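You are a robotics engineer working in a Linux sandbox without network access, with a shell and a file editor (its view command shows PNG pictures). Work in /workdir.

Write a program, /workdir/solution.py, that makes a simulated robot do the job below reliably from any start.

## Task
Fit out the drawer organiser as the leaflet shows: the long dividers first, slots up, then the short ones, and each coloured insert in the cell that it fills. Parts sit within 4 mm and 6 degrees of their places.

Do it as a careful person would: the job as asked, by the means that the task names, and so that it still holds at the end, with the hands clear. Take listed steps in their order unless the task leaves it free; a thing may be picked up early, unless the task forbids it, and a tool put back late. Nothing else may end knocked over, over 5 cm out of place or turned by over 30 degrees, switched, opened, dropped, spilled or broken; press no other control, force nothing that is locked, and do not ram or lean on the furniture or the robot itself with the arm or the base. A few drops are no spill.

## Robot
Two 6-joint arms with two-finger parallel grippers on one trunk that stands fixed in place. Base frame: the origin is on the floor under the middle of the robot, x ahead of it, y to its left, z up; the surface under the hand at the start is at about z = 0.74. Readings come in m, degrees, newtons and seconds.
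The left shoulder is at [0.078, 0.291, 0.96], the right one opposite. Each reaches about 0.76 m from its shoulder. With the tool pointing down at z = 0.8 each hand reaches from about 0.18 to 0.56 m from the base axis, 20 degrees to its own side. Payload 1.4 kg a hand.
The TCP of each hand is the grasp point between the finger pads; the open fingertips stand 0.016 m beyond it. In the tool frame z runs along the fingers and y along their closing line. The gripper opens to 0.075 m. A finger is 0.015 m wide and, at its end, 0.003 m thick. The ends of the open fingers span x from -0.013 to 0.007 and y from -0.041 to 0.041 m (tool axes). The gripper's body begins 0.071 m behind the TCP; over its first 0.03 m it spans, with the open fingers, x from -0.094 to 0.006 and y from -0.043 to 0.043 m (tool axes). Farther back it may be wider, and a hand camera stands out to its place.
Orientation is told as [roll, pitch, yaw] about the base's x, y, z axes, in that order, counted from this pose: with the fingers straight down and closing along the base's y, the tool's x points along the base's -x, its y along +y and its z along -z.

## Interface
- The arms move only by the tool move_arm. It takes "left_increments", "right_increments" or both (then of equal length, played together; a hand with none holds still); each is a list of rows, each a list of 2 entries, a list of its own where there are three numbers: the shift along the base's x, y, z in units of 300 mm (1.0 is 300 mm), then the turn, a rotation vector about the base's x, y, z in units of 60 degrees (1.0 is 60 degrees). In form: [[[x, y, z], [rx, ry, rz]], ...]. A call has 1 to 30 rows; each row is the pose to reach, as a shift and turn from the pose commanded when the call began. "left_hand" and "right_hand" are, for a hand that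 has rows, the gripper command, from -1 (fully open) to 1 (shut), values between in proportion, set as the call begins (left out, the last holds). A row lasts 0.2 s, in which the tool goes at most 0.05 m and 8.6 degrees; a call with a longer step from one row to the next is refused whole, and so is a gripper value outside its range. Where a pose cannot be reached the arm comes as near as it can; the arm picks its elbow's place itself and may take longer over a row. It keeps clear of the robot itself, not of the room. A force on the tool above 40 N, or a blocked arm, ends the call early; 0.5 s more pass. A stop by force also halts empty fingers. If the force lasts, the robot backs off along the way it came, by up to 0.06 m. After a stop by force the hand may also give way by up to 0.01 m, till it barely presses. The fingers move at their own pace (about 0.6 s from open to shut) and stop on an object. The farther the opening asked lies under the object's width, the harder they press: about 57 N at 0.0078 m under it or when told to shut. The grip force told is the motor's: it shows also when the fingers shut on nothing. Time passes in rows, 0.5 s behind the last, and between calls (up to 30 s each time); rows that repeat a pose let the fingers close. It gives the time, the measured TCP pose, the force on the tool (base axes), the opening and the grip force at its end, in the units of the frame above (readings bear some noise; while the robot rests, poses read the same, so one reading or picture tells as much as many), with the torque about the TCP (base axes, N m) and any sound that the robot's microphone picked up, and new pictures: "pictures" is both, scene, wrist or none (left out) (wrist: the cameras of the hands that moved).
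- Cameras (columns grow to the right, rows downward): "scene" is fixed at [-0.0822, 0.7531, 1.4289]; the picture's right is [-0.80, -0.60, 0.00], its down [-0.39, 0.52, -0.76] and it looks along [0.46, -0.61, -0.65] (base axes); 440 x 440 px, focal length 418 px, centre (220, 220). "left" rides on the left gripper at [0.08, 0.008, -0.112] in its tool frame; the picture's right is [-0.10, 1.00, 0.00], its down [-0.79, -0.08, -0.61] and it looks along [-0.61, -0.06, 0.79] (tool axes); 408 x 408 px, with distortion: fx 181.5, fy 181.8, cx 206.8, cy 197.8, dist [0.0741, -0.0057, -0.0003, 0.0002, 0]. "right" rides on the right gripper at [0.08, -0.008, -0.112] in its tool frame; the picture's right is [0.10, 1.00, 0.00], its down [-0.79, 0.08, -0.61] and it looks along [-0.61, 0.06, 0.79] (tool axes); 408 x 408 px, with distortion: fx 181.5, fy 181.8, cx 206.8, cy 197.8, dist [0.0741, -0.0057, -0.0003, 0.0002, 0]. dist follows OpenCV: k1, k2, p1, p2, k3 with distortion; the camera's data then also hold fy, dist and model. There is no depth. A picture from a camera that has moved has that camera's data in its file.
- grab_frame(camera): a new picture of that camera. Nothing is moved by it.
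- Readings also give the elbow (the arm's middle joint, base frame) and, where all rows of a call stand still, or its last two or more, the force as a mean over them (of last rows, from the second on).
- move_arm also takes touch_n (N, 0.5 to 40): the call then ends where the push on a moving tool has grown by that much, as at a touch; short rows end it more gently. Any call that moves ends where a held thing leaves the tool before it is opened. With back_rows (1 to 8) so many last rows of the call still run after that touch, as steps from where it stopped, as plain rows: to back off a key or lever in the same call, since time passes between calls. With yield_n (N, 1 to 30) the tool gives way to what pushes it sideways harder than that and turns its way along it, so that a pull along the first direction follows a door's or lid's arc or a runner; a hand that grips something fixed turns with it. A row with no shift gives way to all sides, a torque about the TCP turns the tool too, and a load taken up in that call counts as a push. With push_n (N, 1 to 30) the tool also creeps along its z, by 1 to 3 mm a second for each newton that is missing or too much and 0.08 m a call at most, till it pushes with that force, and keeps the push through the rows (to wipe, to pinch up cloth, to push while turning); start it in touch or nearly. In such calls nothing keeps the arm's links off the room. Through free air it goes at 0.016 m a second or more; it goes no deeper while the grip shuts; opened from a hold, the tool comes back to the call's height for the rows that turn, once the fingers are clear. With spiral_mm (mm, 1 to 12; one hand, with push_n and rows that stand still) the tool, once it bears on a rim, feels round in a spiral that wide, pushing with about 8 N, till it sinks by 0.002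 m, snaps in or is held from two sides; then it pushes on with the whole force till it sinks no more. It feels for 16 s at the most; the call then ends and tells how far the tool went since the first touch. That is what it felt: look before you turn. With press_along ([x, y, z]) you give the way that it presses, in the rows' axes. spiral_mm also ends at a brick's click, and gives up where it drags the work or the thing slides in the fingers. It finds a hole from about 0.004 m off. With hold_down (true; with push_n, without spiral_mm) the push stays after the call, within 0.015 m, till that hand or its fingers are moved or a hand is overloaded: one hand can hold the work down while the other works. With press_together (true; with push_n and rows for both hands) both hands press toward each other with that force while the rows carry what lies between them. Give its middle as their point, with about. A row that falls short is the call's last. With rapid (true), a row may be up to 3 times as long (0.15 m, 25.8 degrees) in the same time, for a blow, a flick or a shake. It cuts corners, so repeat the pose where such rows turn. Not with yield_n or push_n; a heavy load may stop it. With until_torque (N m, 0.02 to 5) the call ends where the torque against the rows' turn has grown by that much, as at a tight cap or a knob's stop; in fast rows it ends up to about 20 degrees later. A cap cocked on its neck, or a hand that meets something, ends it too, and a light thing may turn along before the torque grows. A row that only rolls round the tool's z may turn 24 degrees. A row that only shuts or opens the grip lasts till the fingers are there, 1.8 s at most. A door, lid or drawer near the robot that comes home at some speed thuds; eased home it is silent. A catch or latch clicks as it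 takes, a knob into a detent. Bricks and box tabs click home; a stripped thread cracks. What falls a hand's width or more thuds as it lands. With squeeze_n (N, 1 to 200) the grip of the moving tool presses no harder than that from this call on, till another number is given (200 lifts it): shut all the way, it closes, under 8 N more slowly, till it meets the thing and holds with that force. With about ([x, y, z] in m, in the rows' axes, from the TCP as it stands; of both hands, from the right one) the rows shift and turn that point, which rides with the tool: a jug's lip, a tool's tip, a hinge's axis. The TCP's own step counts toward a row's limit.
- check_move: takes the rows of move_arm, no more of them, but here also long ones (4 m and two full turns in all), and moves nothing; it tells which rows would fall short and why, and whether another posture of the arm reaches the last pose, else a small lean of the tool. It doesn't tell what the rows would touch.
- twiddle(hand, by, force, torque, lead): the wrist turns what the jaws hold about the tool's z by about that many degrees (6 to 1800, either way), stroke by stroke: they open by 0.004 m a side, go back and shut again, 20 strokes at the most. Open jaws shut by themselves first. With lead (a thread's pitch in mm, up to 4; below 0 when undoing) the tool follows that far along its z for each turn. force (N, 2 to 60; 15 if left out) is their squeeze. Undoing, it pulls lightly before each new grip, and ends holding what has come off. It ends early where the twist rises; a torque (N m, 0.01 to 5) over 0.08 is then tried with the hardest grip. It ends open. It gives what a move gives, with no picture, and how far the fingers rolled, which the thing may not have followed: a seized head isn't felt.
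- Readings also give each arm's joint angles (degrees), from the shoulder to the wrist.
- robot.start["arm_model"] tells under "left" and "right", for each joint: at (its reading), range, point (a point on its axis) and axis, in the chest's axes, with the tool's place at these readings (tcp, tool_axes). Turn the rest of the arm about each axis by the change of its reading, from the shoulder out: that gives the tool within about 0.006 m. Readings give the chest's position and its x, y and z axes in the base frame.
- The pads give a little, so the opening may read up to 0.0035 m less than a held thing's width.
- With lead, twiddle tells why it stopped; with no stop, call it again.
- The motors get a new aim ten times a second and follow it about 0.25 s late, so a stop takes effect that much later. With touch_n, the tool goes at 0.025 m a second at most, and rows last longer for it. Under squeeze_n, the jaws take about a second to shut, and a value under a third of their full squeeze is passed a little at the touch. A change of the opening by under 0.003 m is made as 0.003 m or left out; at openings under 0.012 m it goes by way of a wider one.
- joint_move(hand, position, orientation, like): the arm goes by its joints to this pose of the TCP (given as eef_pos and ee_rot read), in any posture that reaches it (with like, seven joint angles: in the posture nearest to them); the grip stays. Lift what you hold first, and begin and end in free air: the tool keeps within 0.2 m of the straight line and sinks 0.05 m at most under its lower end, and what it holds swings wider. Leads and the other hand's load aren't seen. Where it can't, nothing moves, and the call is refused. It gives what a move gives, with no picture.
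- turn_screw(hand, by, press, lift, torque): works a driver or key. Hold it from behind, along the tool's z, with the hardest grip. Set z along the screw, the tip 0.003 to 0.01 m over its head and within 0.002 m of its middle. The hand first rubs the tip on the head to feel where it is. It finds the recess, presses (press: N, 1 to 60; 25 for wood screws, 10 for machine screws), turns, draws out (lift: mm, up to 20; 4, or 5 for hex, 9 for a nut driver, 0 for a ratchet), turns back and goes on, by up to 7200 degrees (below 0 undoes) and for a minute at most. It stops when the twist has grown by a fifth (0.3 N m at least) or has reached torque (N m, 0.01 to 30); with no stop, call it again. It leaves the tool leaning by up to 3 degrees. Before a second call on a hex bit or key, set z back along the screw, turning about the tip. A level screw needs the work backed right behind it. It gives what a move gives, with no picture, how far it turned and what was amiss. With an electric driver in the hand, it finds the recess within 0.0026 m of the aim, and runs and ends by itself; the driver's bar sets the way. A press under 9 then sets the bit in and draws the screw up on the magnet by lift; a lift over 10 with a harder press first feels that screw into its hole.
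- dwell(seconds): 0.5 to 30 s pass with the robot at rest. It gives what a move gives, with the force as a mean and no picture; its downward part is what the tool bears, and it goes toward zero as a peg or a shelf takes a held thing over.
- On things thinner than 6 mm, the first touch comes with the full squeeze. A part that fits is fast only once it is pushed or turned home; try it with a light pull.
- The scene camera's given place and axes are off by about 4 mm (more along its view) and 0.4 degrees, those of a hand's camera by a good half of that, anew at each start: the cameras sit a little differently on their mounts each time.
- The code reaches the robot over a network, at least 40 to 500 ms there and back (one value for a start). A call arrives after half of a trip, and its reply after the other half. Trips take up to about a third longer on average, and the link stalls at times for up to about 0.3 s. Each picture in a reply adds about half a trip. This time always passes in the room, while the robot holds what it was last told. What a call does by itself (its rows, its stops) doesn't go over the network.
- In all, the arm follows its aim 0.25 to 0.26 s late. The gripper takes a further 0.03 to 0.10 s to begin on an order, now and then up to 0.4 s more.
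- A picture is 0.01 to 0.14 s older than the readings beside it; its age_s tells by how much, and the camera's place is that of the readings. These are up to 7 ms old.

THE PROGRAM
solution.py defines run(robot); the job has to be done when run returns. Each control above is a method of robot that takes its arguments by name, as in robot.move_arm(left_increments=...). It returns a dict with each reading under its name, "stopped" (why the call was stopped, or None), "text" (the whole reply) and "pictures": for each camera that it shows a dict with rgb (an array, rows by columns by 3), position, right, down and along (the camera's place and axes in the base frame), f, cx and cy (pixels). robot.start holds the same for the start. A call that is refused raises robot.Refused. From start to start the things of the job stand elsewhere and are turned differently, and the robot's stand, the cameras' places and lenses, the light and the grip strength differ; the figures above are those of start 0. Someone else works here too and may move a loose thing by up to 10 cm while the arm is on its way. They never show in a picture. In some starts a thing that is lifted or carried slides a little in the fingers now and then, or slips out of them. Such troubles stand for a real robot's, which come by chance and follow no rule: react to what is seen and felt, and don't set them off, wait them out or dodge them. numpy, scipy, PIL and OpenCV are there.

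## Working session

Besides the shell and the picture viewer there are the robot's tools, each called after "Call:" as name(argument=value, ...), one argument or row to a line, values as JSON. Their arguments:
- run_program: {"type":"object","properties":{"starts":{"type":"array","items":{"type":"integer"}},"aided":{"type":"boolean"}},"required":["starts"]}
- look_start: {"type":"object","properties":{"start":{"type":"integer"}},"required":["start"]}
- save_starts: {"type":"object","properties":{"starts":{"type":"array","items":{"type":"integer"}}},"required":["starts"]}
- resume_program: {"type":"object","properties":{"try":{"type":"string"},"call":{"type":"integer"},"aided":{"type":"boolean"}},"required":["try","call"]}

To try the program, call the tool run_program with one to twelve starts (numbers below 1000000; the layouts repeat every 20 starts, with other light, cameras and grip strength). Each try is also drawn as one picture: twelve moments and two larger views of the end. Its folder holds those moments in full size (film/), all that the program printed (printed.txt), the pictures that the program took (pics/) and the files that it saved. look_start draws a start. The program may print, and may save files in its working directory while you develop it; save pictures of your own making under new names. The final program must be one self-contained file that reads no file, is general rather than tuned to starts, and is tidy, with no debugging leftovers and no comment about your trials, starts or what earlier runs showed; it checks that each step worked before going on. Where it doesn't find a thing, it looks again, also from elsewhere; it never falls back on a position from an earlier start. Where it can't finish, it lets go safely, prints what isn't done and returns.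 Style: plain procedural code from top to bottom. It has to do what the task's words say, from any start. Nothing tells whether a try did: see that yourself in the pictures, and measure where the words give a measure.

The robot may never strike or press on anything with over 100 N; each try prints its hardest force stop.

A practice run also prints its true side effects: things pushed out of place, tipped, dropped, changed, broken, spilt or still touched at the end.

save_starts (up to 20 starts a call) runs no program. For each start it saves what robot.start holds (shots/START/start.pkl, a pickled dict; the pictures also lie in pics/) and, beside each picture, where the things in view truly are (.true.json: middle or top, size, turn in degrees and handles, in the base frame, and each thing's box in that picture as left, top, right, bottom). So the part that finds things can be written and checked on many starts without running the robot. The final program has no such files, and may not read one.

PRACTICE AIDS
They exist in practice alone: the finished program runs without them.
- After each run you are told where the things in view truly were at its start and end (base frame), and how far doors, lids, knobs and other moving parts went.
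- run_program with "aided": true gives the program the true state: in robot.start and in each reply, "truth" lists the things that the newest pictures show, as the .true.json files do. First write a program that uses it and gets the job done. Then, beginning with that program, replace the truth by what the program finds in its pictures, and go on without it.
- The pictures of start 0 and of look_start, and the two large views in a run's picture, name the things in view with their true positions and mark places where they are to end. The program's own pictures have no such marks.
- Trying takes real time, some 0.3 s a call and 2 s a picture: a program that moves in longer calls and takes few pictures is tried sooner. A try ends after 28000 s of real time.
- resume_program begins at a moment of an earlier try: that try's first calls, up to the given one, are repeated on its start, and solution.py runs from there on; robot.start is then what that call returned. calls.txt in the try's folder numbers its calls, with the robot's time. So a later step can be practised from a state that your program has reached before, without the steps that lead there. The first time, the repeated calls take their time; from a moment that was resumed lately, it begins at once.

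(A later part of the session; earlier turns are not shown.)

```bash
cd /workdir && cat src/d_vision.py src/e_body.py src/f_motion.py
```

```text
# ---------------------------------------------------------------- pictures

FINGER = np.array([(0.008, -0.001, 0.018), (0.008, 0.004, 0.018), (-0.014, 0.004, 0.018), (-0.014, -0.001, 0.018),
                   (0.007, 0.028, -0.066), (0.007, -0.001, -0.066), (-0.06, -0.001, -0.066), (-0.06, 0.028, -0.066)])
PALM = np.array([(x, y, z) for x in (0.008, -0.094) for y in (-0.055, 0.055) for z in (-0.064, -0.105)])


def ramp(value, low, high):
    return np.clip((value - low) / (high - low), 0, 1)


def project(lens, points):
    """Pixels for points in the camera's frame."""
    flat = points[..., :2] / np.maximum(points[..., 2:], 1e-3)
    k1, k2, p1, p2 = lens["dist"][:4]
    x, y = flat[..., 0], flat[..., 1]
    r2 = np.minimum(x * x + y * y, 6)
    gain = 1 + k1 * r2 + k2 * r2 * r2
    return np.stack([(x * gain + 2 * p1 * x * y + p2 * (r2 + 2 * x * x)) * lens["f"] + lens["cx"] - 0.5,
                     (y * gain + 2 * p2 * x * y + p1 * (r2 + 2 * y * y)) * lens["fy"] + lens["cy"] - 0.5], -1)


def pick_pixels(image, pixels, mode=cv2.INTER_LINEAR):
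    """The image at a two-dimensional array of pixels; zero outside."""
    pixels = np.clip(pixels, -50, 1000).astype(np.float32)
    return cv2.remap(image, pixels[..., 0], pixels[..., 1], mode)


def free_pixels(w, hand, opening):
    """One where the camera is not looking at its own gripper."""
    arm = w.arms[hand]
    free = np.ones(arm.lens["rgb"].shape[:2], np.float32)
    finger = FINGER + [0, opening / 2, 0]
    for part in (finger, finger * [1, -1, 1], PALM):
        pixels = project(arm.lens, carry(invert(arm.mount), part))
        cv2.fillConvexPoly(free, cv2.convexHull(np.round(pixels).astype(np.int32)), 0)
    free[int(0.72 * len(free)):] = 0
    free[0] = free[:, 0] = free[:, -1] = 0
    return cv2.erode(free, np.ones((5, 5)))


def make_view(w, hand, picture):
    """Balance a picture on the grey of the gripper and sort its pixels by colour."""
    rgb = picture["rgb"].astype(np.float32)
    grey = rgb[350:400, 180:240].mean((0, 1))
    rgb *= grey.mean() / grey
    soft = np.log(cv2.GaussianBlur(rgb, (0, 0), 0.8) + 8)
    warm, deep = soft[..., 0] - soft[..., 1], soft[..., 1] - soft[..., 2]
    colours = {"red": ramp(warm - 0.5 * deep, 0.35, 0.6), "green": ramp(-warm + 0.5 * deep, 0.25, 0.45) * ramp(-warm, 0.05, 0.2),
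               "blue": ramp(-deep, 0.15, 0.35), "yellow": ramp(deep - 2 * warm, 0.3, 0.55) * ramp(-warm, 0.1, -0.02)}
    plastic = np.maximum.reduce(list(colours.values()))
    colours["wood"] = ramp(warm + deep, 0.16, 0.3) * ramp(warm, 0.02, 0.08) * (1 - plastic)
    return SimpleNamespace(hand=hand, lens=picture, rgb=cv2.GaussianBlur(rgb, (0, 0), 0.5), colours=colours,
                           free=free_pixels(w, hand, w.arms[hand].opening), camera=camera_pose(w, hand),
                           other_arm=standing_balls(w, OTHER[hand]))


def first_hit(origin, rays, shape):
    """How far each ray goes till it meets the shape (all in the shape's frame)."""
    def entries(boxes, directions):
        steps = (boxes[None] - origin) / np.where(directions == 0, 1e-9, directions)[:, None, None]
        near, far = steps.min(2).max(2), steps.max(2).min(2)
        return np.where((near < far) & (far > 0), near, np.inf).min(1)
    distance = entries(shape.bounds[None], rays)
    close = np.isfinite(distance)
    distance[close] = entries(shape.boxes, rays[close])
    return distance


def nearest_hit(solids, rays):
    """How far each ray from the camera goes till it meets one of these posed shapes."""
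    return np.min([first_hit(invert(at)[:3, 3], rays @ at[:3, :3], shape) for at, shape in solids], 0)


def hidden(points, centres, radii):
    """Which points lie behind a ball, all in the camera's frame."""
    distance = length(points)[..., None]
    ahead = points / distance @ np.swapaxes(centres, -1, -2)
    return ((length(centres)[..., None, :] ** 2 - ahead ** 2 < radii ** 2) & (ahead > 0) & (ahead - radii < distance)).any(-1)


def visible_edges(w, view, group, pose):
    """The edge points of a group of things that the camera can see, with the group's first at this pose."""
    back = invert(pose_of(w, group[0]))
    frames = [back @ pose_of(w, thing) for thing in group]
    points = np.vstack([carry(frame, thing.shape.points) for frame, thing in zip(frames, group)])
    tangents = np.vstack([thing.shape.tangents @ frame[:3, :3].T for frame, thing in zip(frames, group)])
    weights = np.concatenate([thing.shape.weights for thing in group])
    edge = np.concatenate([thing.shape.edge + 200 * i for i, thing in enumerate(group)])
    bulges = np.vstack([thing.shape.bulges @ frame[:3, :3].T for frame, thing in zip(frames, group)])
    across = np.cross(points - invert(pose)[:3, 3], tangents)
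    across *= (length(bulges) * np.sign((across * bulges).sum(1)) / (length(across) + 1e-12))[:, None]
    points += np.where(((across * bulges).sum(1) > 0.68 * length(bulges) ** 2)[:, None], across, bulges)
    seen = carry(pose, points)
    pixels = project(view.lens, seen)
    keep = np.flatnonzero((seen[:, 2] > 0.03) & (pick_pixels(view.free, pixels[None])[0] > 0.99))
    distance = length(seen)
    rays = seen / distance[:, None]

    own = [(pose @ frame, thing.shape) for frame, thing in zip(frames, group)]
    others = [(invert(view.camera) @ pose_of(w, thing), thing.shape) for thing in w.things
              if is_found(thing) and not any(thing is member for member in group)]

    keep = keep[nearest_hit(own + others, rays[keep]) > distance[keep] - 0.0015]
    keep = keep[~hidden(seen[keep], carry(invert(view.camera), view.other_arm[0]), view.other_arm[1])]

    along = project(view.lens, carry(pose, points[keep] + 1e-4 * tangents[keep])) - pixels[keep]
    normals = along[:, ::-1] * [1, -1] / (length(along)[:, None] + 1e-12)
    sideways = np.cross(rays[keep], tangents[keep] @ pose[:3, :3].T)
    sideways *= (np.sign(((project(view.lens, seen[keep] + 1e-4 * sideways) - pixels[keep]) * normals).sum(1))
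                 / (length(sideways) + 1e-12))[:, None]
    beside = np.stack([nearest_hit(own, rays[keep] + side * 0.008 * sideways) for side in (-1, 1)], 1)
    faint = (beside.max(1) < distance[keep] + 0.012) & (group[0].name in INSERTS)
    return SimpleNamespace(points=points[keep], normals=normals, edge=edge[keep], solid=np.isfinite(beside),
                           weights=weights[keep] * np.minimum(1, length(along) * 20) * np.where(faint, 0.25, 1),
                           colour=np.array([thing.shape.colour for thing in group])[edge[keep] // 200])


def edge_slopes(view, edges, pose):
    """Where the edge points lie in the picture, and how far a twist of the thing moves them across their edges."""
    pixels = project(view.lens, carry(pose @ from_twist(np.vstack([np.zeros(6), 1e-5 * np.eye(6)])), edges.points))
    return pixels[0], ((pixels[1:] - pixels[0]) * edges.normals).sum(-1).T / 1e-5


def edge_profiles(view, edges, pixels, reach):
    """Across each edge point, in half pixels: the contrast, and how well an edge there would suit the model."""
    offsets = np.arange(-2 * reach - 4, 2 * reach + 5) / 2
    line = pixels[:, None] + offsets[None, :, None] * edges.normals[:, None]
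    along = (edges.normals[:, ::-1] * [1, -1])[:, None]
    rgb = sum(pick_pixels(view.rgb, line + step * along, cv2.INTER_CUBIC) for step in (-1, 0, 1)) / 3
    contrast = length(rgb[:, 2:] - rgb[:, :-2])
    light = rgb[:, 2:-2].mean(2) + 40
    contrast, peak = contrast[:, 1:-1], (contrast[:, 1:-1] >= contrast[:, :-2]) & (contrast[:, 1:-1] > contrast[:, 2:])
    own = np.zeros(line.shape[:2], np.float32)
    for colour in set(edges.colour):
        own[edges.colour == colour] = pick_pixels(view.colours[colour], line[edges.colour == colour])
    sides = np.stack([own[:, :-6], own[:, 6:]], -1)
    solid = edges.solid[:, None]
    inside = (sides * solid).sum(-1) / np.maximum(solid.sum(-1), 1) + ~solid.any(-1)
    outside = ((1 - sides) * ~solid).sum(-1) / np.maximum((~solid).sum(-1), 1)
    strength = (contrast / light) ** 2
    suit = (peak * strength / (strength + 0.07 ** 2) * (pick_pixels(view.free, line[:, 2:-2]) > 0.99))[:, 1:-1]
    return contrast, suit * np.minimum(1, 0.1 + 1.3 * inside), 1 + outside


def search_twist(w, slopes, scores, reach, centre, cov, prior):
    """The twist that lays most edge points on edges, by drawing ever closer around the best draws."""
    rows = np.arange(len(slopes))
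    for _ in range(7):
        draws = centre + w.random.standard_normal((900, 6)) @ np.linalg.cholesky(cov + 1e-14 * np.eye(6)).T
        offsets = 2 * draws @ slopes.T
        blur = max(1.0, 0.3 * np.median(offsets.std(0)))
        soft = gaussian_filter1d(maximum_filter1d(scores, 2 * int(blur) + 1, axis=1), blur, axis=1)
        index = np.clip(np.round(offsets).astype(int) + 2 * reach + 1, 0, scores.shape[1] - 1)
        total = soft[rows, index].sum(1) - prior(draws)
        best = draws[np.argsort(-total)[:60]]
        centre, cov = best.mean(0), 1.3 * np.cov(best.T) + 0.03 * cov
    return centre


def expect(w, hand, thing):
    """The pose in which a camera should see a thing, and its covariance."""
    pose, slopes = sight(w, hand, thing)
    return pose, slopes @ w.cov @ slopes.T + doubt_about(spread(0.02, 0.005))


def match_edges(w, view, group, start, cov):
    """Lay a group's edges on the picture, near this pose from the camera; None if too little is in view."""
    certainty = np.linalg.inv(cov)
    pose = start

    for scale in (1.3, 0.5):
        edges = visible_edges(w, view, group, pose)
        if edges.weights.sum() < 8:
            return None
        pixels, slopes = edge_slopes(view, edges, pose)
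        doubt = scale * np.percentile(np.sqrt(((slopes @ cov) * slopes).sum(1)), 80)
        if doubt < 0.6:
            break
        reach = int(min(3 * doubt + 3, 45))
        _, suit, bonus = edge_profiles(view, edges, pixels, reach)
        chosen = w.random.permutation(len(pixels))[:500]
        weights = edges.weights[chosen] * min(60, edges.weights.sum()) / edges.weights[chosen].sum()
        gone = to_twist(invert(start) @ pose)
        pose = pose @ from_twist(search_twist(
            w, slopes[chosen], (suit * bonus)[chosen] * weights[:, None], reach, np.zeros(6), scale ** 2 * cov,
            lambda draws: 0.5 * (((draws + gone) @ certainty) * (draws + gone)).sum(1)))

    for width in (1.5, 1.0, 0.8):
        if width >= 1:
            edges = visible_edges(w, view, group, pose)
        if edges.weights.sum() < 8:
            return None
        pixels, slopes = edge_slopes(view, edges, pose)
        contrast, suit, bonus = edge_profiles(view, edges, pixels, 3)
        offsets = (np.arange(suit.shape[1]) - suit.shape[1] // 2) / 2
        rows, best = np.arange(len(suit)), (suit * bonus * np.exp(-0.5 * (offsets / width) ** 2)).argmax(1)
        before, top, after = (contrast[rows, best + k] for k in range(3))
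        found = offsets[best] + np.clip(0.25 * (before - after) / np.minimum(before - 2 * top + after, -1e-6), -0.25, 0.25)
        trust = edges.weights * suit[rows, best]
        on_edge = np.bincount(edges.edge, trust)[edges.edge]
        variance = 0.25 ** 2 + 0.5 * on_edge * (0.15 ** 2 + (0.00012 * length(slopes[:, :3])) ** 2)
        gone, step = to_twist(invert(start) @ pose), np.zeros(6)
        for _ in range(4):
            weights = trust / variance / (1 + ((found - slopes @ step) / (0.5 * width)) ** 2) ** 2
            information = slopes.T @ (slopes * weights[:, None])
            step = np.linalg.solve(information + certainty, slopes.T @ (weights * found) - certainty @ gone)
        pose = pose @ from_twist(step)

    misses = found - slopes @ step
    gone = gone + step
    score = (trust * np.exp(-0.5 * (misses / 0.6) ** 2)).sum()
    return SimpleNamespace(pose=pose, information=information, pull=slopes.T @ (weights * misses), score=score,
                           quality=score / edges.weights.sum(), merit=score - 0.25 * edges.weights.sum(),
                           surprise=gone @ certainty @ gone,
                           edges=edges, misses=misses, trust=trust)


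# ---------------------------------------------------------------- keeping clear

# Balls (x, y, z, radius in mm) that cover a finger, the rest of the hand, and the links behind it.
FINGER_BALLS = np.array([(-8, 2, 11, 5), (2, 2, 11, 5), (-12, 3, -2, 7), (0, 3, -2, 7), (-22, 6, -20, 10), (-4, 6, -20, 10),
                         (-33, 9, -38, 12), (-7, 9, -38, 12), (-47, 13, -56, 15), (-9, 13, -56, 15),
                         (-82, 11, -76, 15)]) / 1000
HAND_BALLS = np.array([(x, y, -88, 22) for x in (-76, -44, -12) for y in (-28, 28)]
                      + [(-44, 0, -120, 38), (-44, 0, -165, 45), (10, 0, -130, 14), (35, 0, -128, 12), (58, 0, -126, 12),
                         (86, 0, -122, 27)]) / 1000
LINK_BALLS = {1: np.array([(0, 0, z, 52) for z in (0, 90, 175)]) / 1000,
              2: np.array([(0, 0, 0, 55), (45, 0, 50, 52), (105, 0, 60, 42), (160, 0, 60, 40), (205, 0, 60, 40),
                           (245, 0, 60, 48)]) / 1000,
              3: np.array([(35, 0, -30, 38), (55, 0, -74, 42)]) / 1000}
HAND_RADII = np.r_[FINGER_BALLS[:, 3], FINGER_BALLS[:, 3], HAND_BALLS[:, 3]]
HAND = slice(0, len(HAND_RADII))
UPPER = slice(HAND.stop, HAND.stop + len(LINK_BALLS[1]))
LINKS = slice(HAND.stop + 1, None)
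READY = 0.026


def hand_balls(tools, openings):
    """Centres and radii for a hand at these tool poses."""
    finger = FINGER_BALLS[:, :3] + np.multiply.outer(openings, [0, 0.5, 0])[..., None, :]
    body = np.broadcast_to(HAND_BALLS[:, :3], finger.shape[:-2] + (len(HAND_BALLS), 3))
    return carry(tools, np.concatenate([finger, finger * [1, -1, 1], body], -2)), HAND_RADII


def arm_balls(w, hand, q, openings, truly=True):
    """Centres and radii for an arm whose motors stand at q, truly or as the robot reckons."""
    errors = w.mean[w.arms[hand].slot] * truly
    frames = [foot_error(hand, errors) @ frame for frame in links(hand, q + joint_errors(hand, q, errors))]
    sets = [hand_balls(frames[6], openings)] + [(carry(frames[k], balls[:, :3]), balls[:, 3]) for k, balls in LINK_BALLS.items()]
    return np.concatenate([centres for centres, _ in sets], -2), np.concatenate([radii for _, radii in sets])


def standing_balls(w, hand):
    return arm_balls(w, hand, w.arms[hand].q, w.arms[hand].opening)


def some(balls, which):
    return balls[0][..., which, :], balls[1][which]


def ball_gap(first, second):
    """The narrowest gap between two sets of balls."""
    (a, a_radii), (b, b_radii) = first, second
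    squares = (a * a).sum(-1)[..., :, None] + (b * b).sum(-1)[..., None, :] - 2 * a @ np.swapaxes(b, -1, -2)
    return (np.sqrt(np.maximum(squares, 0)) - a_radii[:, None] - b_radii).min((-1, -2))


def box_gap(balls, solids):
    """The narrowest gap between balls and solids, each a pose with boxes; no more than 0.05 m is told."""
    centres, radii = balls[0], np.broadcast_to(balls[1], balls[0].shape[:-1])
    gaps = np.full(radii.shape, 0.05)
    for pose, boxes in solids:
        local = (centres - pose[:3, 3]) @ pose[:3, :3]
        near = (np.maximum(boxes[:, 0].min(0) - local, local - boxes[:, 1].max(0)).max(-1) < radii + gaps)
        beyond = np.maximum(boxes[:, 0] - local[near][:, None], local[near][:, None] - boxes[:, 1])
        distance = length(np.maximum(beyond, 0)) + np.minimum(beyond.max(-1), 0)
        gaps[near] = np.minimum(gaps[near], distance.min(-1) - radii[near])
    return gaps.min(-1)


def surroundings(w, but=()):
    """The furniture and every thing that has been found, as solids."""
    return w.furniture + [(pose_of(w, thing), thing.shape.hull) for thing in w.things
                          if is_found(thing) and not any(thing is other for other in but)]


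def part_balls(part, poses):
    return carry(poses, part.shape.skin), np.full(len(part.shape.skin), 0.003)


def clearance(w, hand, q):
    """How near an arm, with what it holds, comes to anything when its motors stand at q."""
    arm, load = w.arms[hand], children(w, hand)
    own, solids, other_arm = arm_balls(w, hand, q, arm.opening), surroundings(w, but=load), standing_balls(w, OTHER[hand])
    ends = [some(own, HAND)] + [part_balls(part, true_pose(hand, q, w.mean[arm.slot]) @ within(w, part, hand)) for part in load]
    return np.min([ball_gap(balls, some(own, UPPER)) for balls in ends]
                  + [np.minimum(box_gap(balls, solids), ball_gap(balls, other_arm)) for balls in ends + [some(own, LINKS)]], 0)


def find_path(w, hand, goal, margin=0.025):
    """Joint angles to pass on a clear way to the goal, or None."""
    start = w.arms[hand].q
    at_ends = np.minimum(clearance(w, hand, np.array([start, goal])) - 0.002, margin)

    def is_clear(a, b):
        steps = np.linspace(a, b, 2 + int(np.abs(b - a).max() / 2.5))
        from_ends = np.abs(steps[:, None] - [start, goal]).max(-1)
        needed = np.minimum(margin, (at_ends + 0.0006 * np.maximum(from_ends - 4, 0)).min(1))
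        return (clearance(w, hand, steps) >= needed).all()

    if is_clear(start, goal):
        return [goal]
    vias = np.vstack([start + w.random.uniform(0, 1, (300, 1)) * (goal - start) + w.random.normal(0, scale, (300, 6))
                      for scale in (8, 16, 32)] + [HOME + w.random.normal(0, 15, (100, 6))])
    vias = vias[room_in_joints(vias) > 5]
    vias = vias[clearance(w, hand, vias) > margin]
    vias = vias[np.argsort(length(vias - start) + length(vias - goal))]
    from_start, to_goal = [], []
    for via in np.vstack([vias[:30], vias[30::6]]):
        if is_clear(start, via):
            from_start.append(via)
            if is_clear(via, goal):
                return [via, goal]
        elif is_clear(via, goal):
            to_goal.append(via)
    pairs = sorted(((a, b) for a in from_start[:12] for b in to_goal[:12]), key=lambda pair: length(pair[0] - pair[1]))
    return next(([a, b, goal] for a, b in pairs if is_clear(a, b)), None)


# ---------------------------------------------------------------- moving

TIPS = np.array([(0, 0, 0.016), (0.02, 0, 0), (-0.02, 0, 0)])


def note(w, reply, mover):
    """Take in a reply's readings; the noise on those of an arm that stood still is left out."""
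    for hand in HANDS:
        arm, pose = w.arms[hand], reading_pose(reply, hand)
        arm.opening = reply[hand + "_opening"]
        change = to_twist(invert(tool_pose(hand, arm.q)) @ pose)
        if hand == mover or length(change[:3]) > 0.002 or length(change[3:]) > np.radians(0.5):
            note_joints(w, hand, joints_of(reply, hand))


def strides(hand, aims):
    """How many full rows each step along these joint angles is worth."""
    poses = tool_pose(hand, aims)
    steps = to_twist(invert(poses[:-1]) @ poses[1:])
    return 1e-9 + np.maximum.reduce([length(steps[:, :3]) / 0.04, np.degrees(length(steps[:, 3:])) / 7,
                                     np.abs(np.diff(aims, axis=0)).max(1) / 8])


def in_rows(hand, aims, pace):
    """Cut a path of joint angles into rows that begin and end gently."""
    fine = np.vstack([np.linspace(a, b, 40) for a, b in zip(aims, aims[1:])])
    gone = np.r_[0, np.cumsum(strides(hand, fine))] / pace
    count = int(np.ceil(gone[-1] + min(1.5, 2 * gone[-1])))
    speeds = np.minimum(1, 0.4 * np.minimum(np.arange(count) + 1.5, count - np.arange(count)))
    marks = gone[-1] * np.cumsum(speeds) / speeds.sum()
    return np.stack([np.interp(marks, gone, joint) for joint in fine.T], -1)


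def play(w, hand, aims, **options):
    """Command these joint angles row by row; returns why the robot cut the move short, if it did."""
    arm = w.arms[hand]
    aims = np.vstack([arm.aim, aims])
    counts = np.ceil(strides(hand, aims) / 1.15).astype(int)
    aims = np.vstack([np.linspace(a, b, count + 1)[1:] for a, b, count in zip(aims, aims[1:], counts)])
    for first in range(0, len(aims), 22):
        before, poses = tool_pose(hand, arm.aim), tool_pose(hand, aims[first:first + 22])
        shifts = (poses[:, :3, 3] - before[:3, 3]) / 0.3
        turns = np.degrees(to_twist(poses @ invert(before))[:, 3:]) / 60
        reply = w.robot.move_arm(**{hand + "_increments": np.stack([shifts, turns], 1).tolist()}, **options)
        stop = reply["stopped"] or ("out of reach" if "out of reach" in reply["text"] else None)
        arm.aim = joints_of(reply, hand) if stop else aims[first:first + 22][-1]
        note(w, reply, hand)
        if stop:
            return stop
    return None


def follow(w, hand, path, pace=1.0):
    """Take the joints along a path; each joint's command leads it by as much as friction holds it back."""
    arm = w.arms[hand]
    at = arm.q + arm.slack
    rows = in_rows(hand, [at, *path], pace)
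    away = np.abs(rows - at) > STILL
    way = np.sign(rows - at)[away.argmax(0), range(6)] * away.any(0)
    idle, aims = np.clip(arm.aim - at, *arm.leads), []
    for row in [at] * 2 * (pace < 1) + list(rows):
        way = np.where(np.abs(row - at) > STILL, np.sign(row - at), way)
        at = np.where(np.sign(row - at) == way, row, at)
        aims.append(at + np.select([way < 0, way > 0], arm.leads, idle))
    stop = play(w, hand, np.array(aims))
    if stop:
        if "left the tool" not in stop:
            shun(w, hand)
        raise Trouble(f"the {hand} arm was stopped: {stop}")


def shun(w, hand):
    """From now on, plans keep away from the posture in which this arm stands."""
    w.arms[hand].shunned = np.vstack([w.arms[hand].shunned, w.arms[hand].q])
    w.tables.clear()


def motors(w, hand, pose):
    return motors_for(hand, pose, w.mean[w.arms[hand].slot])


def travel(w, hand, goal):
    """Go to these joint angles by a clear way; the other arm makes room if it has to."""
    if room_in_joints(goal) < 0:
        raise Trouble(f"the {hand} arm cannot reach")
    crowded = ball_gap(arm_balls(w, hand, goal, READY), standing_balls(w, OTHER[hand])) < 0.06
    path = find_path(w, hand, goal)
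    if (crowded or path is None or clearance(w, hand, goal) < 0) and not children(w, OTHER[hand]):
        follow(w, OTHER[hand], find_path(w, OTHER[hand], HOME) or [w.arms[OTHER[hand]].q])
        path = find_path(w, hand, goal)
    if path is None:
        raise Trouble(f"no clear way for the {hand} arm")
    follow(w, hand, path)


def glide(w, hand, *poses, pace=0.5):
    """Take the tool straight to one pose after the other."""
    path = np.vstack([motors(w, hand, a @ from_twist(np.linspace(0, 1, 7)[1:, None] * to_twist(invert(a) @ b)))
                      for a, b in zip([pose_of(w, hand), *poses], poses)])
    if room_in_joints(path).min() < -2:
        raise Trouble(f"the {hand} arm cannot reach")
    follow(w, hand, path, pace)


def nudge(w, hand, pose, pace=0.1):
    """Glide through free air, and learn from the miss how far each joint's command has to lead."""
    arm, goal = w.arms[hand], motors(w, hand, pose)
    step = goal - arm.q - arm.slack
    glide(w, hand, pose, pace=pace)
    arm.leads += 0.5 * (goal - arm.q - arm.slack) * [step < -STILL, step > STILL]
    arm.leads = np.sort(np.clip(arm.leads, LEADS - 1, LEADS + 1), 0)


def settle(w, hand, pose, tolerance, tries):
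    """Nudge the tool till its fingertips are where this pose puts them."""
    for _ in range(tries):
        if tip_miss(pose_of(w, hand), pose) < tolerance:
            break
        nudge(w, hand, pose, pace=0.25)


def tip_miss(pose, goal):
    return length(carry(pose, TIPS) - carry(goal, TIPS)).max()


def set_jaws(w, hand, opening, squeeze=200):
    """Open the jaws this wide, or shut them with 0."""
    play(w, hand, np.array([w.arms[hand].aim] * 2), squeeze_n=squeeze, **{hand + "_hand": max(-1.0, 1 - 2 * opening / 0.075)})


def relax(w, hand):
    """The arm stays where it is, but no longer pushes."""
    arm = w.arms[hand]
    play(w, hand, np.array([arm.q + arm.slack] * 2))
```

```bash
cd /workdir && cat src/g_find.py src/gg_hunt.py
```

```text
# ---------------------------------------------------------------- finding things

PLAN_STEP = 0.004
PLAN = np.stack(np.meshgrid(np.arange(0.1, 0.9, PLAN_STEP), np.arange(-0.8, 0.8, PLAN_STEP), indexing="ij"), -1)


def floor_plan(view, colour, heights):
    """Over the table: 1 where a block of this colour may stand, -1 where none can, 0 where the picture doesn't tell."""
    in_front = sum(view.colours[other] for other in INSERTS if other != colour)
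    verdict, plans = view.free * np.clip(2 * view.colours[colour] - 1 + 0.8 * in_front, -1, 1), []
    for z in heights:
        seen = carry(invert(view.camera), np.dstack([PLAN, np.full(PLAN.shape[:2], z)]))
        pixels = project(view.lens, seen)
        plans.append((seen[..., 2] > 0.03) * pick_pixels(verdict, pixels))
    return np.min(plans, 0).astype(np.float32)


def guesses(view, shape, count):
    """The likeliest poses for a shape that stands on the table, by its colour alone."""
    low, high = shape.bounds
    plan = floor_plan(view, shape.colour, (TABLE + 0.008, TABLE + max(0.008, high[2] - low[2] - 0.002)))
    rim = 0.012
    reach = int((length(high[:2]) + 2 * rim) / PLAN_STEP)
    cells = np.stack(np.meshgrid(*[np.arange(-reach, reach + 1) * PLAN_STEP] * 2, indexing="ij"), -1)
    yaws = np.arange(0, 180, 3 if high[:2].max() > 0.1 else 7.5)
    scores = []
    for yaw in yaws:
        beyond = (np.abs(cells @ turn("z", yaw)[:2, :2]) - high[:2]).max(-1)
        inside, around = ramp(-beyond, -0.002, 0.002), (beyond > 0.002) & (beyond < rim)
        kernel = inside / inside.sum() - 0.3 * around / around.sum()
        scores.append(cv2.filter2D(plan, -1, kernel.astype(np.float32), borderType=cv2.BORDER_CONSTANT))
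    best, which, poses = np.max(scores, 0), np.argmax(scores, 0), []
    while len(poses) < count and best.max() > 0.45:
        cell = np.unravel_index(best.argmax(), best.shape)
        poses.append(shift(*PLAN[cell], TABLE - low[2]) @ turn("z", yaws[which[cell]]))
        best[length(PLAN - PLAN[cell]) < max(0.02, high[:2].min())] = 0
    return poses


def locate(w, view, thing):
    """Search the whole picture for a thing that stands on the table, and place it anew if it is there."""
    before, best = (thing.pose, thing.parent, w.mean.copy(), w.cov.copy()), None
    group, big = [thing] + children(w, thing), thing.name not in INSERTS
    others = surroundings(w, but=group)[len(w.furniture):]
    anywhere = doubt_about(spread([50, 50, 0.01], [0.01, 0.01, 15]) if big else spread([50, 50, 8], [8, 8, 15]))
    for guess in guesses(view, thing.shape, 3):
        for pose in guess @ turn("z", [0, 180 if big else 90]):
            if big and thing.last is not None and pose[:3, 0] @ thing.last[:3, 0] < 0:
                continue
            put(w, thing, pose, anywhere)
            start, cov = expect(w, view.hand, thing)
            cov = np.linalg.inv(np.linalg.inv(cov) + np.diag(spread(8, [2, 2, 3] if big else 6) ** -2))
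            match = match_edges(w, view, group, start, cov) if box_gap(part_balls(thing, pose), others) > -0.005 else None
            if match and match.quality > 0.42 and (best is None or match.merit > best[0].merit):
                best = match, pose
    thing.pose, thing.parent, w.mean, w.cov = before
    if best:
        put(w, thing, best[1], anywhere)
        learn(w, view, thing, best[0])
    return best is not None


def leeway(w, thing):
    """How far a thing may have been nudged, or may have slid in the fingers."""
    if is_held(thing):
        return doubt_about(spread([6, 0.5, 8], [0.5, 5, 0.5]), invert(within(w, thing, thing.parent)))
    if thing.name in ("case", "rack"):
        return doubt_about(spread([6, 6, 0], [0, 0, 2]))
    return doubt_about(spread(4, 3))


def recognise(w, view, thing, suspect=False, but=None):
    """Learn from a thing's edges: True if it is seen about where it should be, False if not, None if it is out of view."""
    if not is_found(thing):
        return None
    group = [thing] + [child for child in children(w, thing) if child is not but and child.name not in INSERTS]
    start, cov = expect(w, view.hand, thing)
    match = match_edges(w, view, group, start, cov)
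    if match is None:
        return None
    plain = match.edges.weights.sum() > 25
    if plain and (suspect or match.quality < 0.5):
        wide = match_edges(w, view, group, start, cov + leeway(w, thing))
        if wide and wide.quality > 0.42 and wide.merit > match.merit + 2 + 0.05 * match.score:
            loosen(w, thing, leeway(w, thing))
            match = wide
    if match.quality < (0.2 if thing.parent == view.hand else 0.35):
        return False if plain else None
    learn(w, view, thing, match)
    return True


def keep_track(w, view, thing, **options):
    """Recognise a thing; one that stands on the table and is not at its place is looked for in the whole picture."""
    seen = recognise(w, view, thing, **options)
    if seen is False and thing.parent is None and lean(pose_of(w, thing)) < 25 and thing.name not in DIVIDER:
        thing.last = pose_of(w, thing)
        if locate(w, view, thing):
            thing.votes = 0
            return True
    return seen


def check_direction(w, view, thing):
    """Inserts look much alike from all sides, the other things from both ends: keep the way that the pictures favour."""
    other_way, doubt = (turn("z", 90), leeway(w, thing)) if thing.name in INSERTS else (turn("z", 180), 0)
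    start, cov = expect(w, view.hand, thing)
    kept, turned = (match_edges(w, view, [thing], pose, cov + doubt) for pose in (start, start @ other_way))
    if not (kept and turned and max(kept.quality, turned.quality) > 0.35):
        return
    thing.votes += max(kept.score, turned.score) * (kept.quality - turned.quality) / max(kept.quality, turned.quality)
    if thing.votes < -2:
        change = np.eye(len(w.mean))
        change[thing.slot, thing.slot] = np.kron(np.eye(2), other_way[:3, :3].T)
        thing.votes, thing.pose, w.mean, w.cov = -thing.votes, thing.pose @ other_way, change @ w.mean, change @ w.cov @ change.T
        loosen(w, thing, doubt)
        learn(w, view, thing, turned)


def snap(w, hand):
    w.arms[hand].visited.append(w.arms[hand].q)
    return make_view(w, hand, w.robot.grab_frame(camera=hand)["pictures"][hand])


def view_worth(w, hand, q, thing):
    """How much pictures from these joint angles would tell about a thing's pose."""
    arm = w.arms[hand]
    chosen = w.random.permutation(len(thing.shape.points))[:70]
    points, tangents = thing.shape.points[chosen], thing.shape.tangents[chosen]
    poses = invert(true_pose(hand, q, w.mean[arm.slot]) @ arm.mount) @ pose_of(w, thing)
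    seen = carry(poses, points)
    distance = length(seen)
    weights = (seen[..., 2] > 0.05) * pick_pixels(cv2.erode(free_pixels(w, hand, arm.opening), np.ones((21, 21))), project(arm.lens, seen))
    centres, radii = standing_balls(w, OTHER[hand])
    centres = carry(poses @ invert(pose_of(w, thing)), centres)
    weights *= ~hidden(seen, centres, radii) * thing.shape.weights[chosen]
    across = np.cross(seen @ poses[:, :3, :3] / distance[..., None], tangents)
    slopes = np.concatenate([across, np.cross(points, across)], -1) * spread(2, 1) / (distance[..., None] + 0.1) / 0.006
    information = np.swapaxes(slopes * weights[..., None], 1, 2) @ slopes
    return np.linalg.slogdet(np.eye(6) + information)[1] + 12 * weights.sum(1) / thing.shape.weights[chosen].sum()


def go_and_see(w, hand, things, keep_off=(), nearest=0.13):
    """Take a camera to a new place from which it sees these things well, clear of some postures of the other arm."""
    arm, draw = w.arms[hand], lambda low, high: w.random.uniform(low, high, 6000)
    poses = turn("z", draw(-180, 180)) @ turn("y", draw(-55, 15)) @ turn("x", draw(-35, 35)) @ DOWN
    rays = np.stack([draw(-0.4, 0.4), draw(-0.7, -0.2), draw(1, 1)], -1)
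    targets = carry(arm.mount, rays * (draw(nearest, 0.45) / length(rays))[:, None])
    poses[:, :3, 3] = pose_of(w, things[0])[:3, 3] - (poses[:, :3, :3] @ targets[..., None])[..., 0]
    steep = -(poses[:, :3, :3] @ (rays @ arm.mount[:3, :3].T)[..., None])[:, 2, 0] / length(rays) > (0.25 if is_held(things[0]) else 0.6)
    q = motors(w, hand, poses[steep & (poses[:, 2, 3] > TABLE + 0.1)])
    q = q[room_in_joints(q) > 8][:700]
    q = q[clearance(w, hand, q) > 0.03]
    for posture in keep_off:
        q = q[ball_gap(arm_balls(w, hand, q, arm.opening), arm_balls(w, OTHER[hand], posture, 0.03)) > 0.03]
    if len(q):
        worth = sum(view_worth(w, hand, q, thing) / (1 + 2 * i) for i, thing in enumerate(things)) - 0.01 * length(q - arm.q)
        worth -= sum(3 * np.exp(-(length(q - before) / 50) ** 2) for before in arm.visited[-5:])
        for goal in q[np.argsort(-worth)[:6]]:
            path = find_path(w, hand, goal)
            if path:
                follow(w, hand, path)
                return snap(w, hand)
    return None


LOOKOUTS = ((0.36, 0.30, 0, -15), (0.36, 0.10, -20, -15), (0.50, 0.36, 0, -25), (0.28, 0.32, 0, -5), (0.42, 0.25, 60, -15),
            (0.34, 0.46, 20, -15), (0.42, 0.25, -70, -15), (0.42, 0.0, -50, -15), (0.30, 0.05, -70, -5), (0.45, 0.5, -30, -20))


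def lookouts(w, hand):
    """Pictures from one place after another, high above the table."""
    for x, y, yaw, pitch in LOOKOUTS:
        goal = motors(w, hand, shift(x, SIDE[hand] * y, 0.975) @ turn("z", SIDE[hand] * yaw) @ turn("y", pitch) @ DOWN)
        path = find_path(w, hand, goal) if room_in_joints(goal) > 3 and clearance(w, hand, goal) > 0.02 else None
        if path:
            follow(w, hand, path)
            yield snap(w, hand)


def search(w, hands, wanted):
    """Look over the table till these things are found."""
    for hand in hands:
        if all(is_found(thing) for thing in wanted):
            return
        for view in lookouts(w, hand):
            for thing in (w.case, w.rack):
                recognise(w, view, thing)
            for thing in wanted:
                if not is_found(thing):
                    locate(w, view, thing)
            if all(is_found(thing) for thing in wanted):
                break
        travel(w, hand, HOME)
    if not all(is_found(thing) for thing in wanted):
        raise Trouble("not found: " + ", ".join(thing.name for thing in wanted if not is_found(thing)))


def near_hand(pose):
    return "left" if pose[1, 3] > 0 else "right"


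def survey(w):
    """Find every thing, and learn the arms' errors from several views of the rack and the case."""
    search(w, HANDS, [w.rack, w.case])
    rim = carry(pose_of(w, w.case), corners(w.case))
    w.furniture[3:] = [(shift(rim[:, 0].max(), rim[:, 1].mean(), TABLE) @ turn("y", 33), np.array([LEAFLET]))]
    search(w, HANDS[::-1], w.inserts)
    for hand in HANDS:
        beside = [thing for thing in [w.rack] * 3 + w.inserts if near_hand(pose_of(w, thing)) == hand]
        for target in [w.case] * 2 + beside:
            view = go_and_see(w, hand, [target]) if target.name not in INSERTS or target.votes < 10 else None
            for thing in [w.case, w.rack] + w.inserts:
                if view and keep_track(w, view, thing) and (thing is target or thing.name in INSERTS):
                    for part in children(w, thing) or [thing]:
                        check_direction(w, view, part)
        travel(w, hand, HOME)
    w.surveyed = True


# ---------------------------------------------------------------- finding a part that has fallen

CUBE_TURNS = from_twist(np.c_[np.zeros((24, 3)), Rotation.create_group("O").as_rotvec()])
SLANTS = np.arange(8) * np.pi / 8


def clues(w, view, part):
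    """Pixel by pixel: the distance to what is known, the part's colour, and edges of each slant that nothing explains."""
    lens, size = view.lens, view.free.shape
    pixels = np.dstack(np.meshgrid(np.arange(size[1]), np.arange(size[0]))).reshape(-1, 1, 2) + 0.5
    matrix = np.array([[lens["f"], 0, lens["cx"]], [0, lens["fy"], lens["cy"]], [0, 0, 1]])
    rays = np.c_[cv2.undistortPoints(pixels, matrix, np.array(lens["dist"]))[:, 0], np.ones(len(pixels))]
    rays /= length(rays)[:, None]
    known = [(thing, invert(view.camera) @ pose_of(w, thing)) for thing in w.things if is_found(thing)]
    depth = nearest_hit([(pose, thing.shape) for thing, pose in known], rays).reshape(size)
    shaded = hidden(2 * rays, carry(invert(view.camera), view.other_arm[0]), view.other_arm[1]).reshape(size)
    colour = view.colours[part.shape.colour]
    credit = 1 if part.name in INSERTS else 0.3 * np.isinf(depth)

    explained = np.zeros((len(SLANTS), *size), np.uint8)
    for thing, pose in known:
        edges = visible_edges(w, view, [thing], pose)
        for pixel, normal in zip(project(lens, carry(pose, edges.points)), edges.normals):
            ends = np.round(pixel + np.outer((-3, 3), normal[::-1] * [1, -1])).astype(int).tolist()
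            for layer in np.flatnonzero(np.abs(np.cos(SLANTS) * normal[0] + np.sin(SLANTS) * normal[1]) > 0.9):
                cv2.line(explained[layer], *ends, 1, 3)
    slopes = [cv2.Sobel(view.rgb, -1, *order) / (4 * (view.rgb.mean(2, keepdims=True) + 40)) for order in ((1, 0), (0, 1))]
    lines = []
    for slant, old in zip(SLANTS, explained):
        across, along = (length(np.cos(a) * slopes[0] + np.sin(a) * slopes[1]) for a in (slant, slant + np.pi / 2))
        strength = np.maximum(across - 2 * along, 0) ** 2
        lines.append(strength / (strength + 0.08 ** 2) * (1 - old) * cv2.dilate(colour, np.ones((5, 5))) * view.free)
    return SimpleNamespace(view=view, depth=np.where(shaded | (view.free < 1), 0, depth),
                           colour=credit * colour - (1 - colour), lines=np.array(lines, np.float32))


def likeness(sights, part, poses, blur):
    """How well the outline of the part's box at each pose suits the clues, give or take this many pixels."""
    box = corners(part) - 0.001 * np.sign(corners(part))
    sides = [(a, b - a) for a in box for b in box if np.count_nonzero(b - a) == 1 and (b - a).sum() > 0.02]
    points, steps = np.concatenate([[(a + t * side, 0.001 * side / length(side))
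                                     for t in np.linspace(0.1, 0.9, 1 + round(length(side) / 0.035))]
                                    for a, side in sides]).swapaxes(0, 1).astype(np.float32)
    total = np.zeros(len(poses))
    for clue in sights:
        wide = np.array([cv2.dilate(layer, np.ones((blur + 1, blur + 1))) for layer in clue.lines])
        worth = np.array([cv2.GaussianBlur(layer, (0, 0), blur / 2) - cv2.blur(layer, (41, 41)) for layer in wide])
        worth += 0.5 * cv2.GaussianBlur(clue.colour.astype(np.float32), (0, 0), blur / 2)
        for first in range(0, len(poses), 5000):
            at = (invert(clue.view.camera) @ poses[first:first + 5000]).astype(np.float32)
            seen = carry(at, points)
            pixels = project(clue.view.lens, seen)
            way = project(clue.view.lens, carry(at, points + steps)) - pixels
            slant = np.round(np.arctan2(way[..., 0], -way[..., 1]) / SLANTS[1]).astype(int) % len(SLANTS)
            x, y = np.moveaxis(np.clip(np.round(pixels), 0, len(clue.depth) - 1).astype(int), -1, 0)
            total[first:first + 5000] += np.where(length(seen) < clue.depth[y, x] + 0.004, worth[slant, y, x], -0.05).mean(1)
    return total


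def likely_poses(w, sights, part, centre):
    """Strew poses in which the part might lie, let the best climb, and return a few unlike ones."""
    count, half = 100000, part.shape.bounds[1]
    wobble = w.random.normal(size=(count, 3)) * w.random.choice([0, 0.1, 0.4], (count, 1))
    faces = CUBE_TURNS[np.abs(CUBE_TURNS[:, 2, :3]) @ half < 0.05]
    poses = turn("z", w.random.uniform(-180, 180, count)) @ from_twist(np.c_[0 * wobble, wobble]) @ w.random.choice(faces, count)
    poses[:, :2, 3] = centre[:2] + w.random.normal(size=(count, 2)) * w.random.choice([0.03, 0.06, 0.12], (count, 1))
    poses[:, 2, 3] = TABLE + np.abs(poses[:, 2, :3]) @ half + w.random.choice([0, 0.009, 0.009, 0.025, 0.058], count)
    stride = np.r_[np.maximum(1, half / 0.05), [1 / np.delete(half, axis).max() for axis in range(3)]]
    for blur, keep in ((8, 1500), (4, 300), (2, 60)):
        scores = likeness(sights, part, poses, blur)
        poses = poses[np.argsort(-scores)[:keep]]
        for _ in range(6):
            draws = w.random.normal(size=(12000 // keep, keep, 6)) * (w.random.random((12000 // keep, keep, 6)) < 0.5)
            tried = np.concatenate([poses[None], poses @ from_twist(0.0008 * blur * stride * draws)])
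            scores = likeness(sights, part, tried.reshape(-1, 4, 4), blur).reshape(-1, keep)
            poses = tried[scores.argmax(0), range(keep)]
    chosen = []
    for pose in poses[np.argsort(-scores.max(0))]:
        box = carry(pose, corners(part))
        if all(length(box[:, None] - carry(other, corners(part))).min(1).max() > 0.012 for other in chosen):
            chosen.append(pose)
    return chosen[:4]


def fit_views(w, views, part, pose):
    """Lay a part's edges on several pictures in turn; returns the merit, the number of good views and the pose."""
    for doubt in (doubt_about(spread(4, 5 * 0.03 / np.maximum(0.03, part.shape.bounds[1, [1, 0, 0]]))), doubt_about(spread(1, 1))):
        merit, good = 0, 0
        for view in views:
            put(w, part, pose, 0)
            match = match_edges(w, view, [part], invert(view.camera) @ pose, doubt + doubt_about(spread(0.7, 0.2)))
            if match:
                merit, good = merit + match.merit, good + (match.quality > 0.45)
            if match and match.quality > 0.35:
                pose, doubt = view.camera @ match.pose, np.linalg.inv(np.linalg.inv(doubt) + 0.3 * match.information)
    put(w, part, None, 0)
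    return merit, good, pose


def pin_down(w, sights, part, centre):
    """The pose of a part that lies anyhow near this place, or None."""
    half, solids = part.shape.bounds[1], surroundings(w)
    alike = CUBE_TURNS[np.abs(np.abs(CUBE_TURNS[:, :3, :3]) @ half - half).max(1) < 0.006]
    fits = [fit_views(w, [clue.view for clue in sights], part, pose @ way)
            for pose in likely_poses(w, sights, part, centre) for way in alike]
    fits = [(merit, pose) for merit, good, pose in fits if good >= 2 and box_gap(part_balls(part, pose), solids) > -0.005]
    return max(fits, key=lambda fit: fit[0])[1] if fits else None


def hunt(w, part):
    """Look for a lost part around its last place, then farther and farther from it."""
    for reach in (0, 0.04, 0.1, 0.15, 0.2):
        centre, sights = np.r_[part.last[:2, 3] + w.random.normal(0, reach, 2), TABLE + 0.03], []
        near = near_hand(shift(*centre))
        for hand in (near, near, near, OTHER[near]):
            put(w, part, shift(*centre) @ turn("z", heading(part.last)), 0)
            try:
                view = go_and_see(w, hand, [part], nearest=0.24)
            finally:
                put(w, part, None, 0)
            if view:
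                for thing in (w.case, w.rack):
                    keep_track(w, view, thing)
                sights.append(clues(w, view, part))
        pose = pin_down(w, sights, part, centre) if len(sights) > 1 else None
        if pose is not None:
            put(w, part, pose, doubt_about(spread(2, 2 * 0.03 / np.maximum(0.03, part.shape.bounds[1, [1, 0, 0]]))))
            part.votes = 0
            return
    raise Trouble(f"the {part.name} part cannot be found")
```

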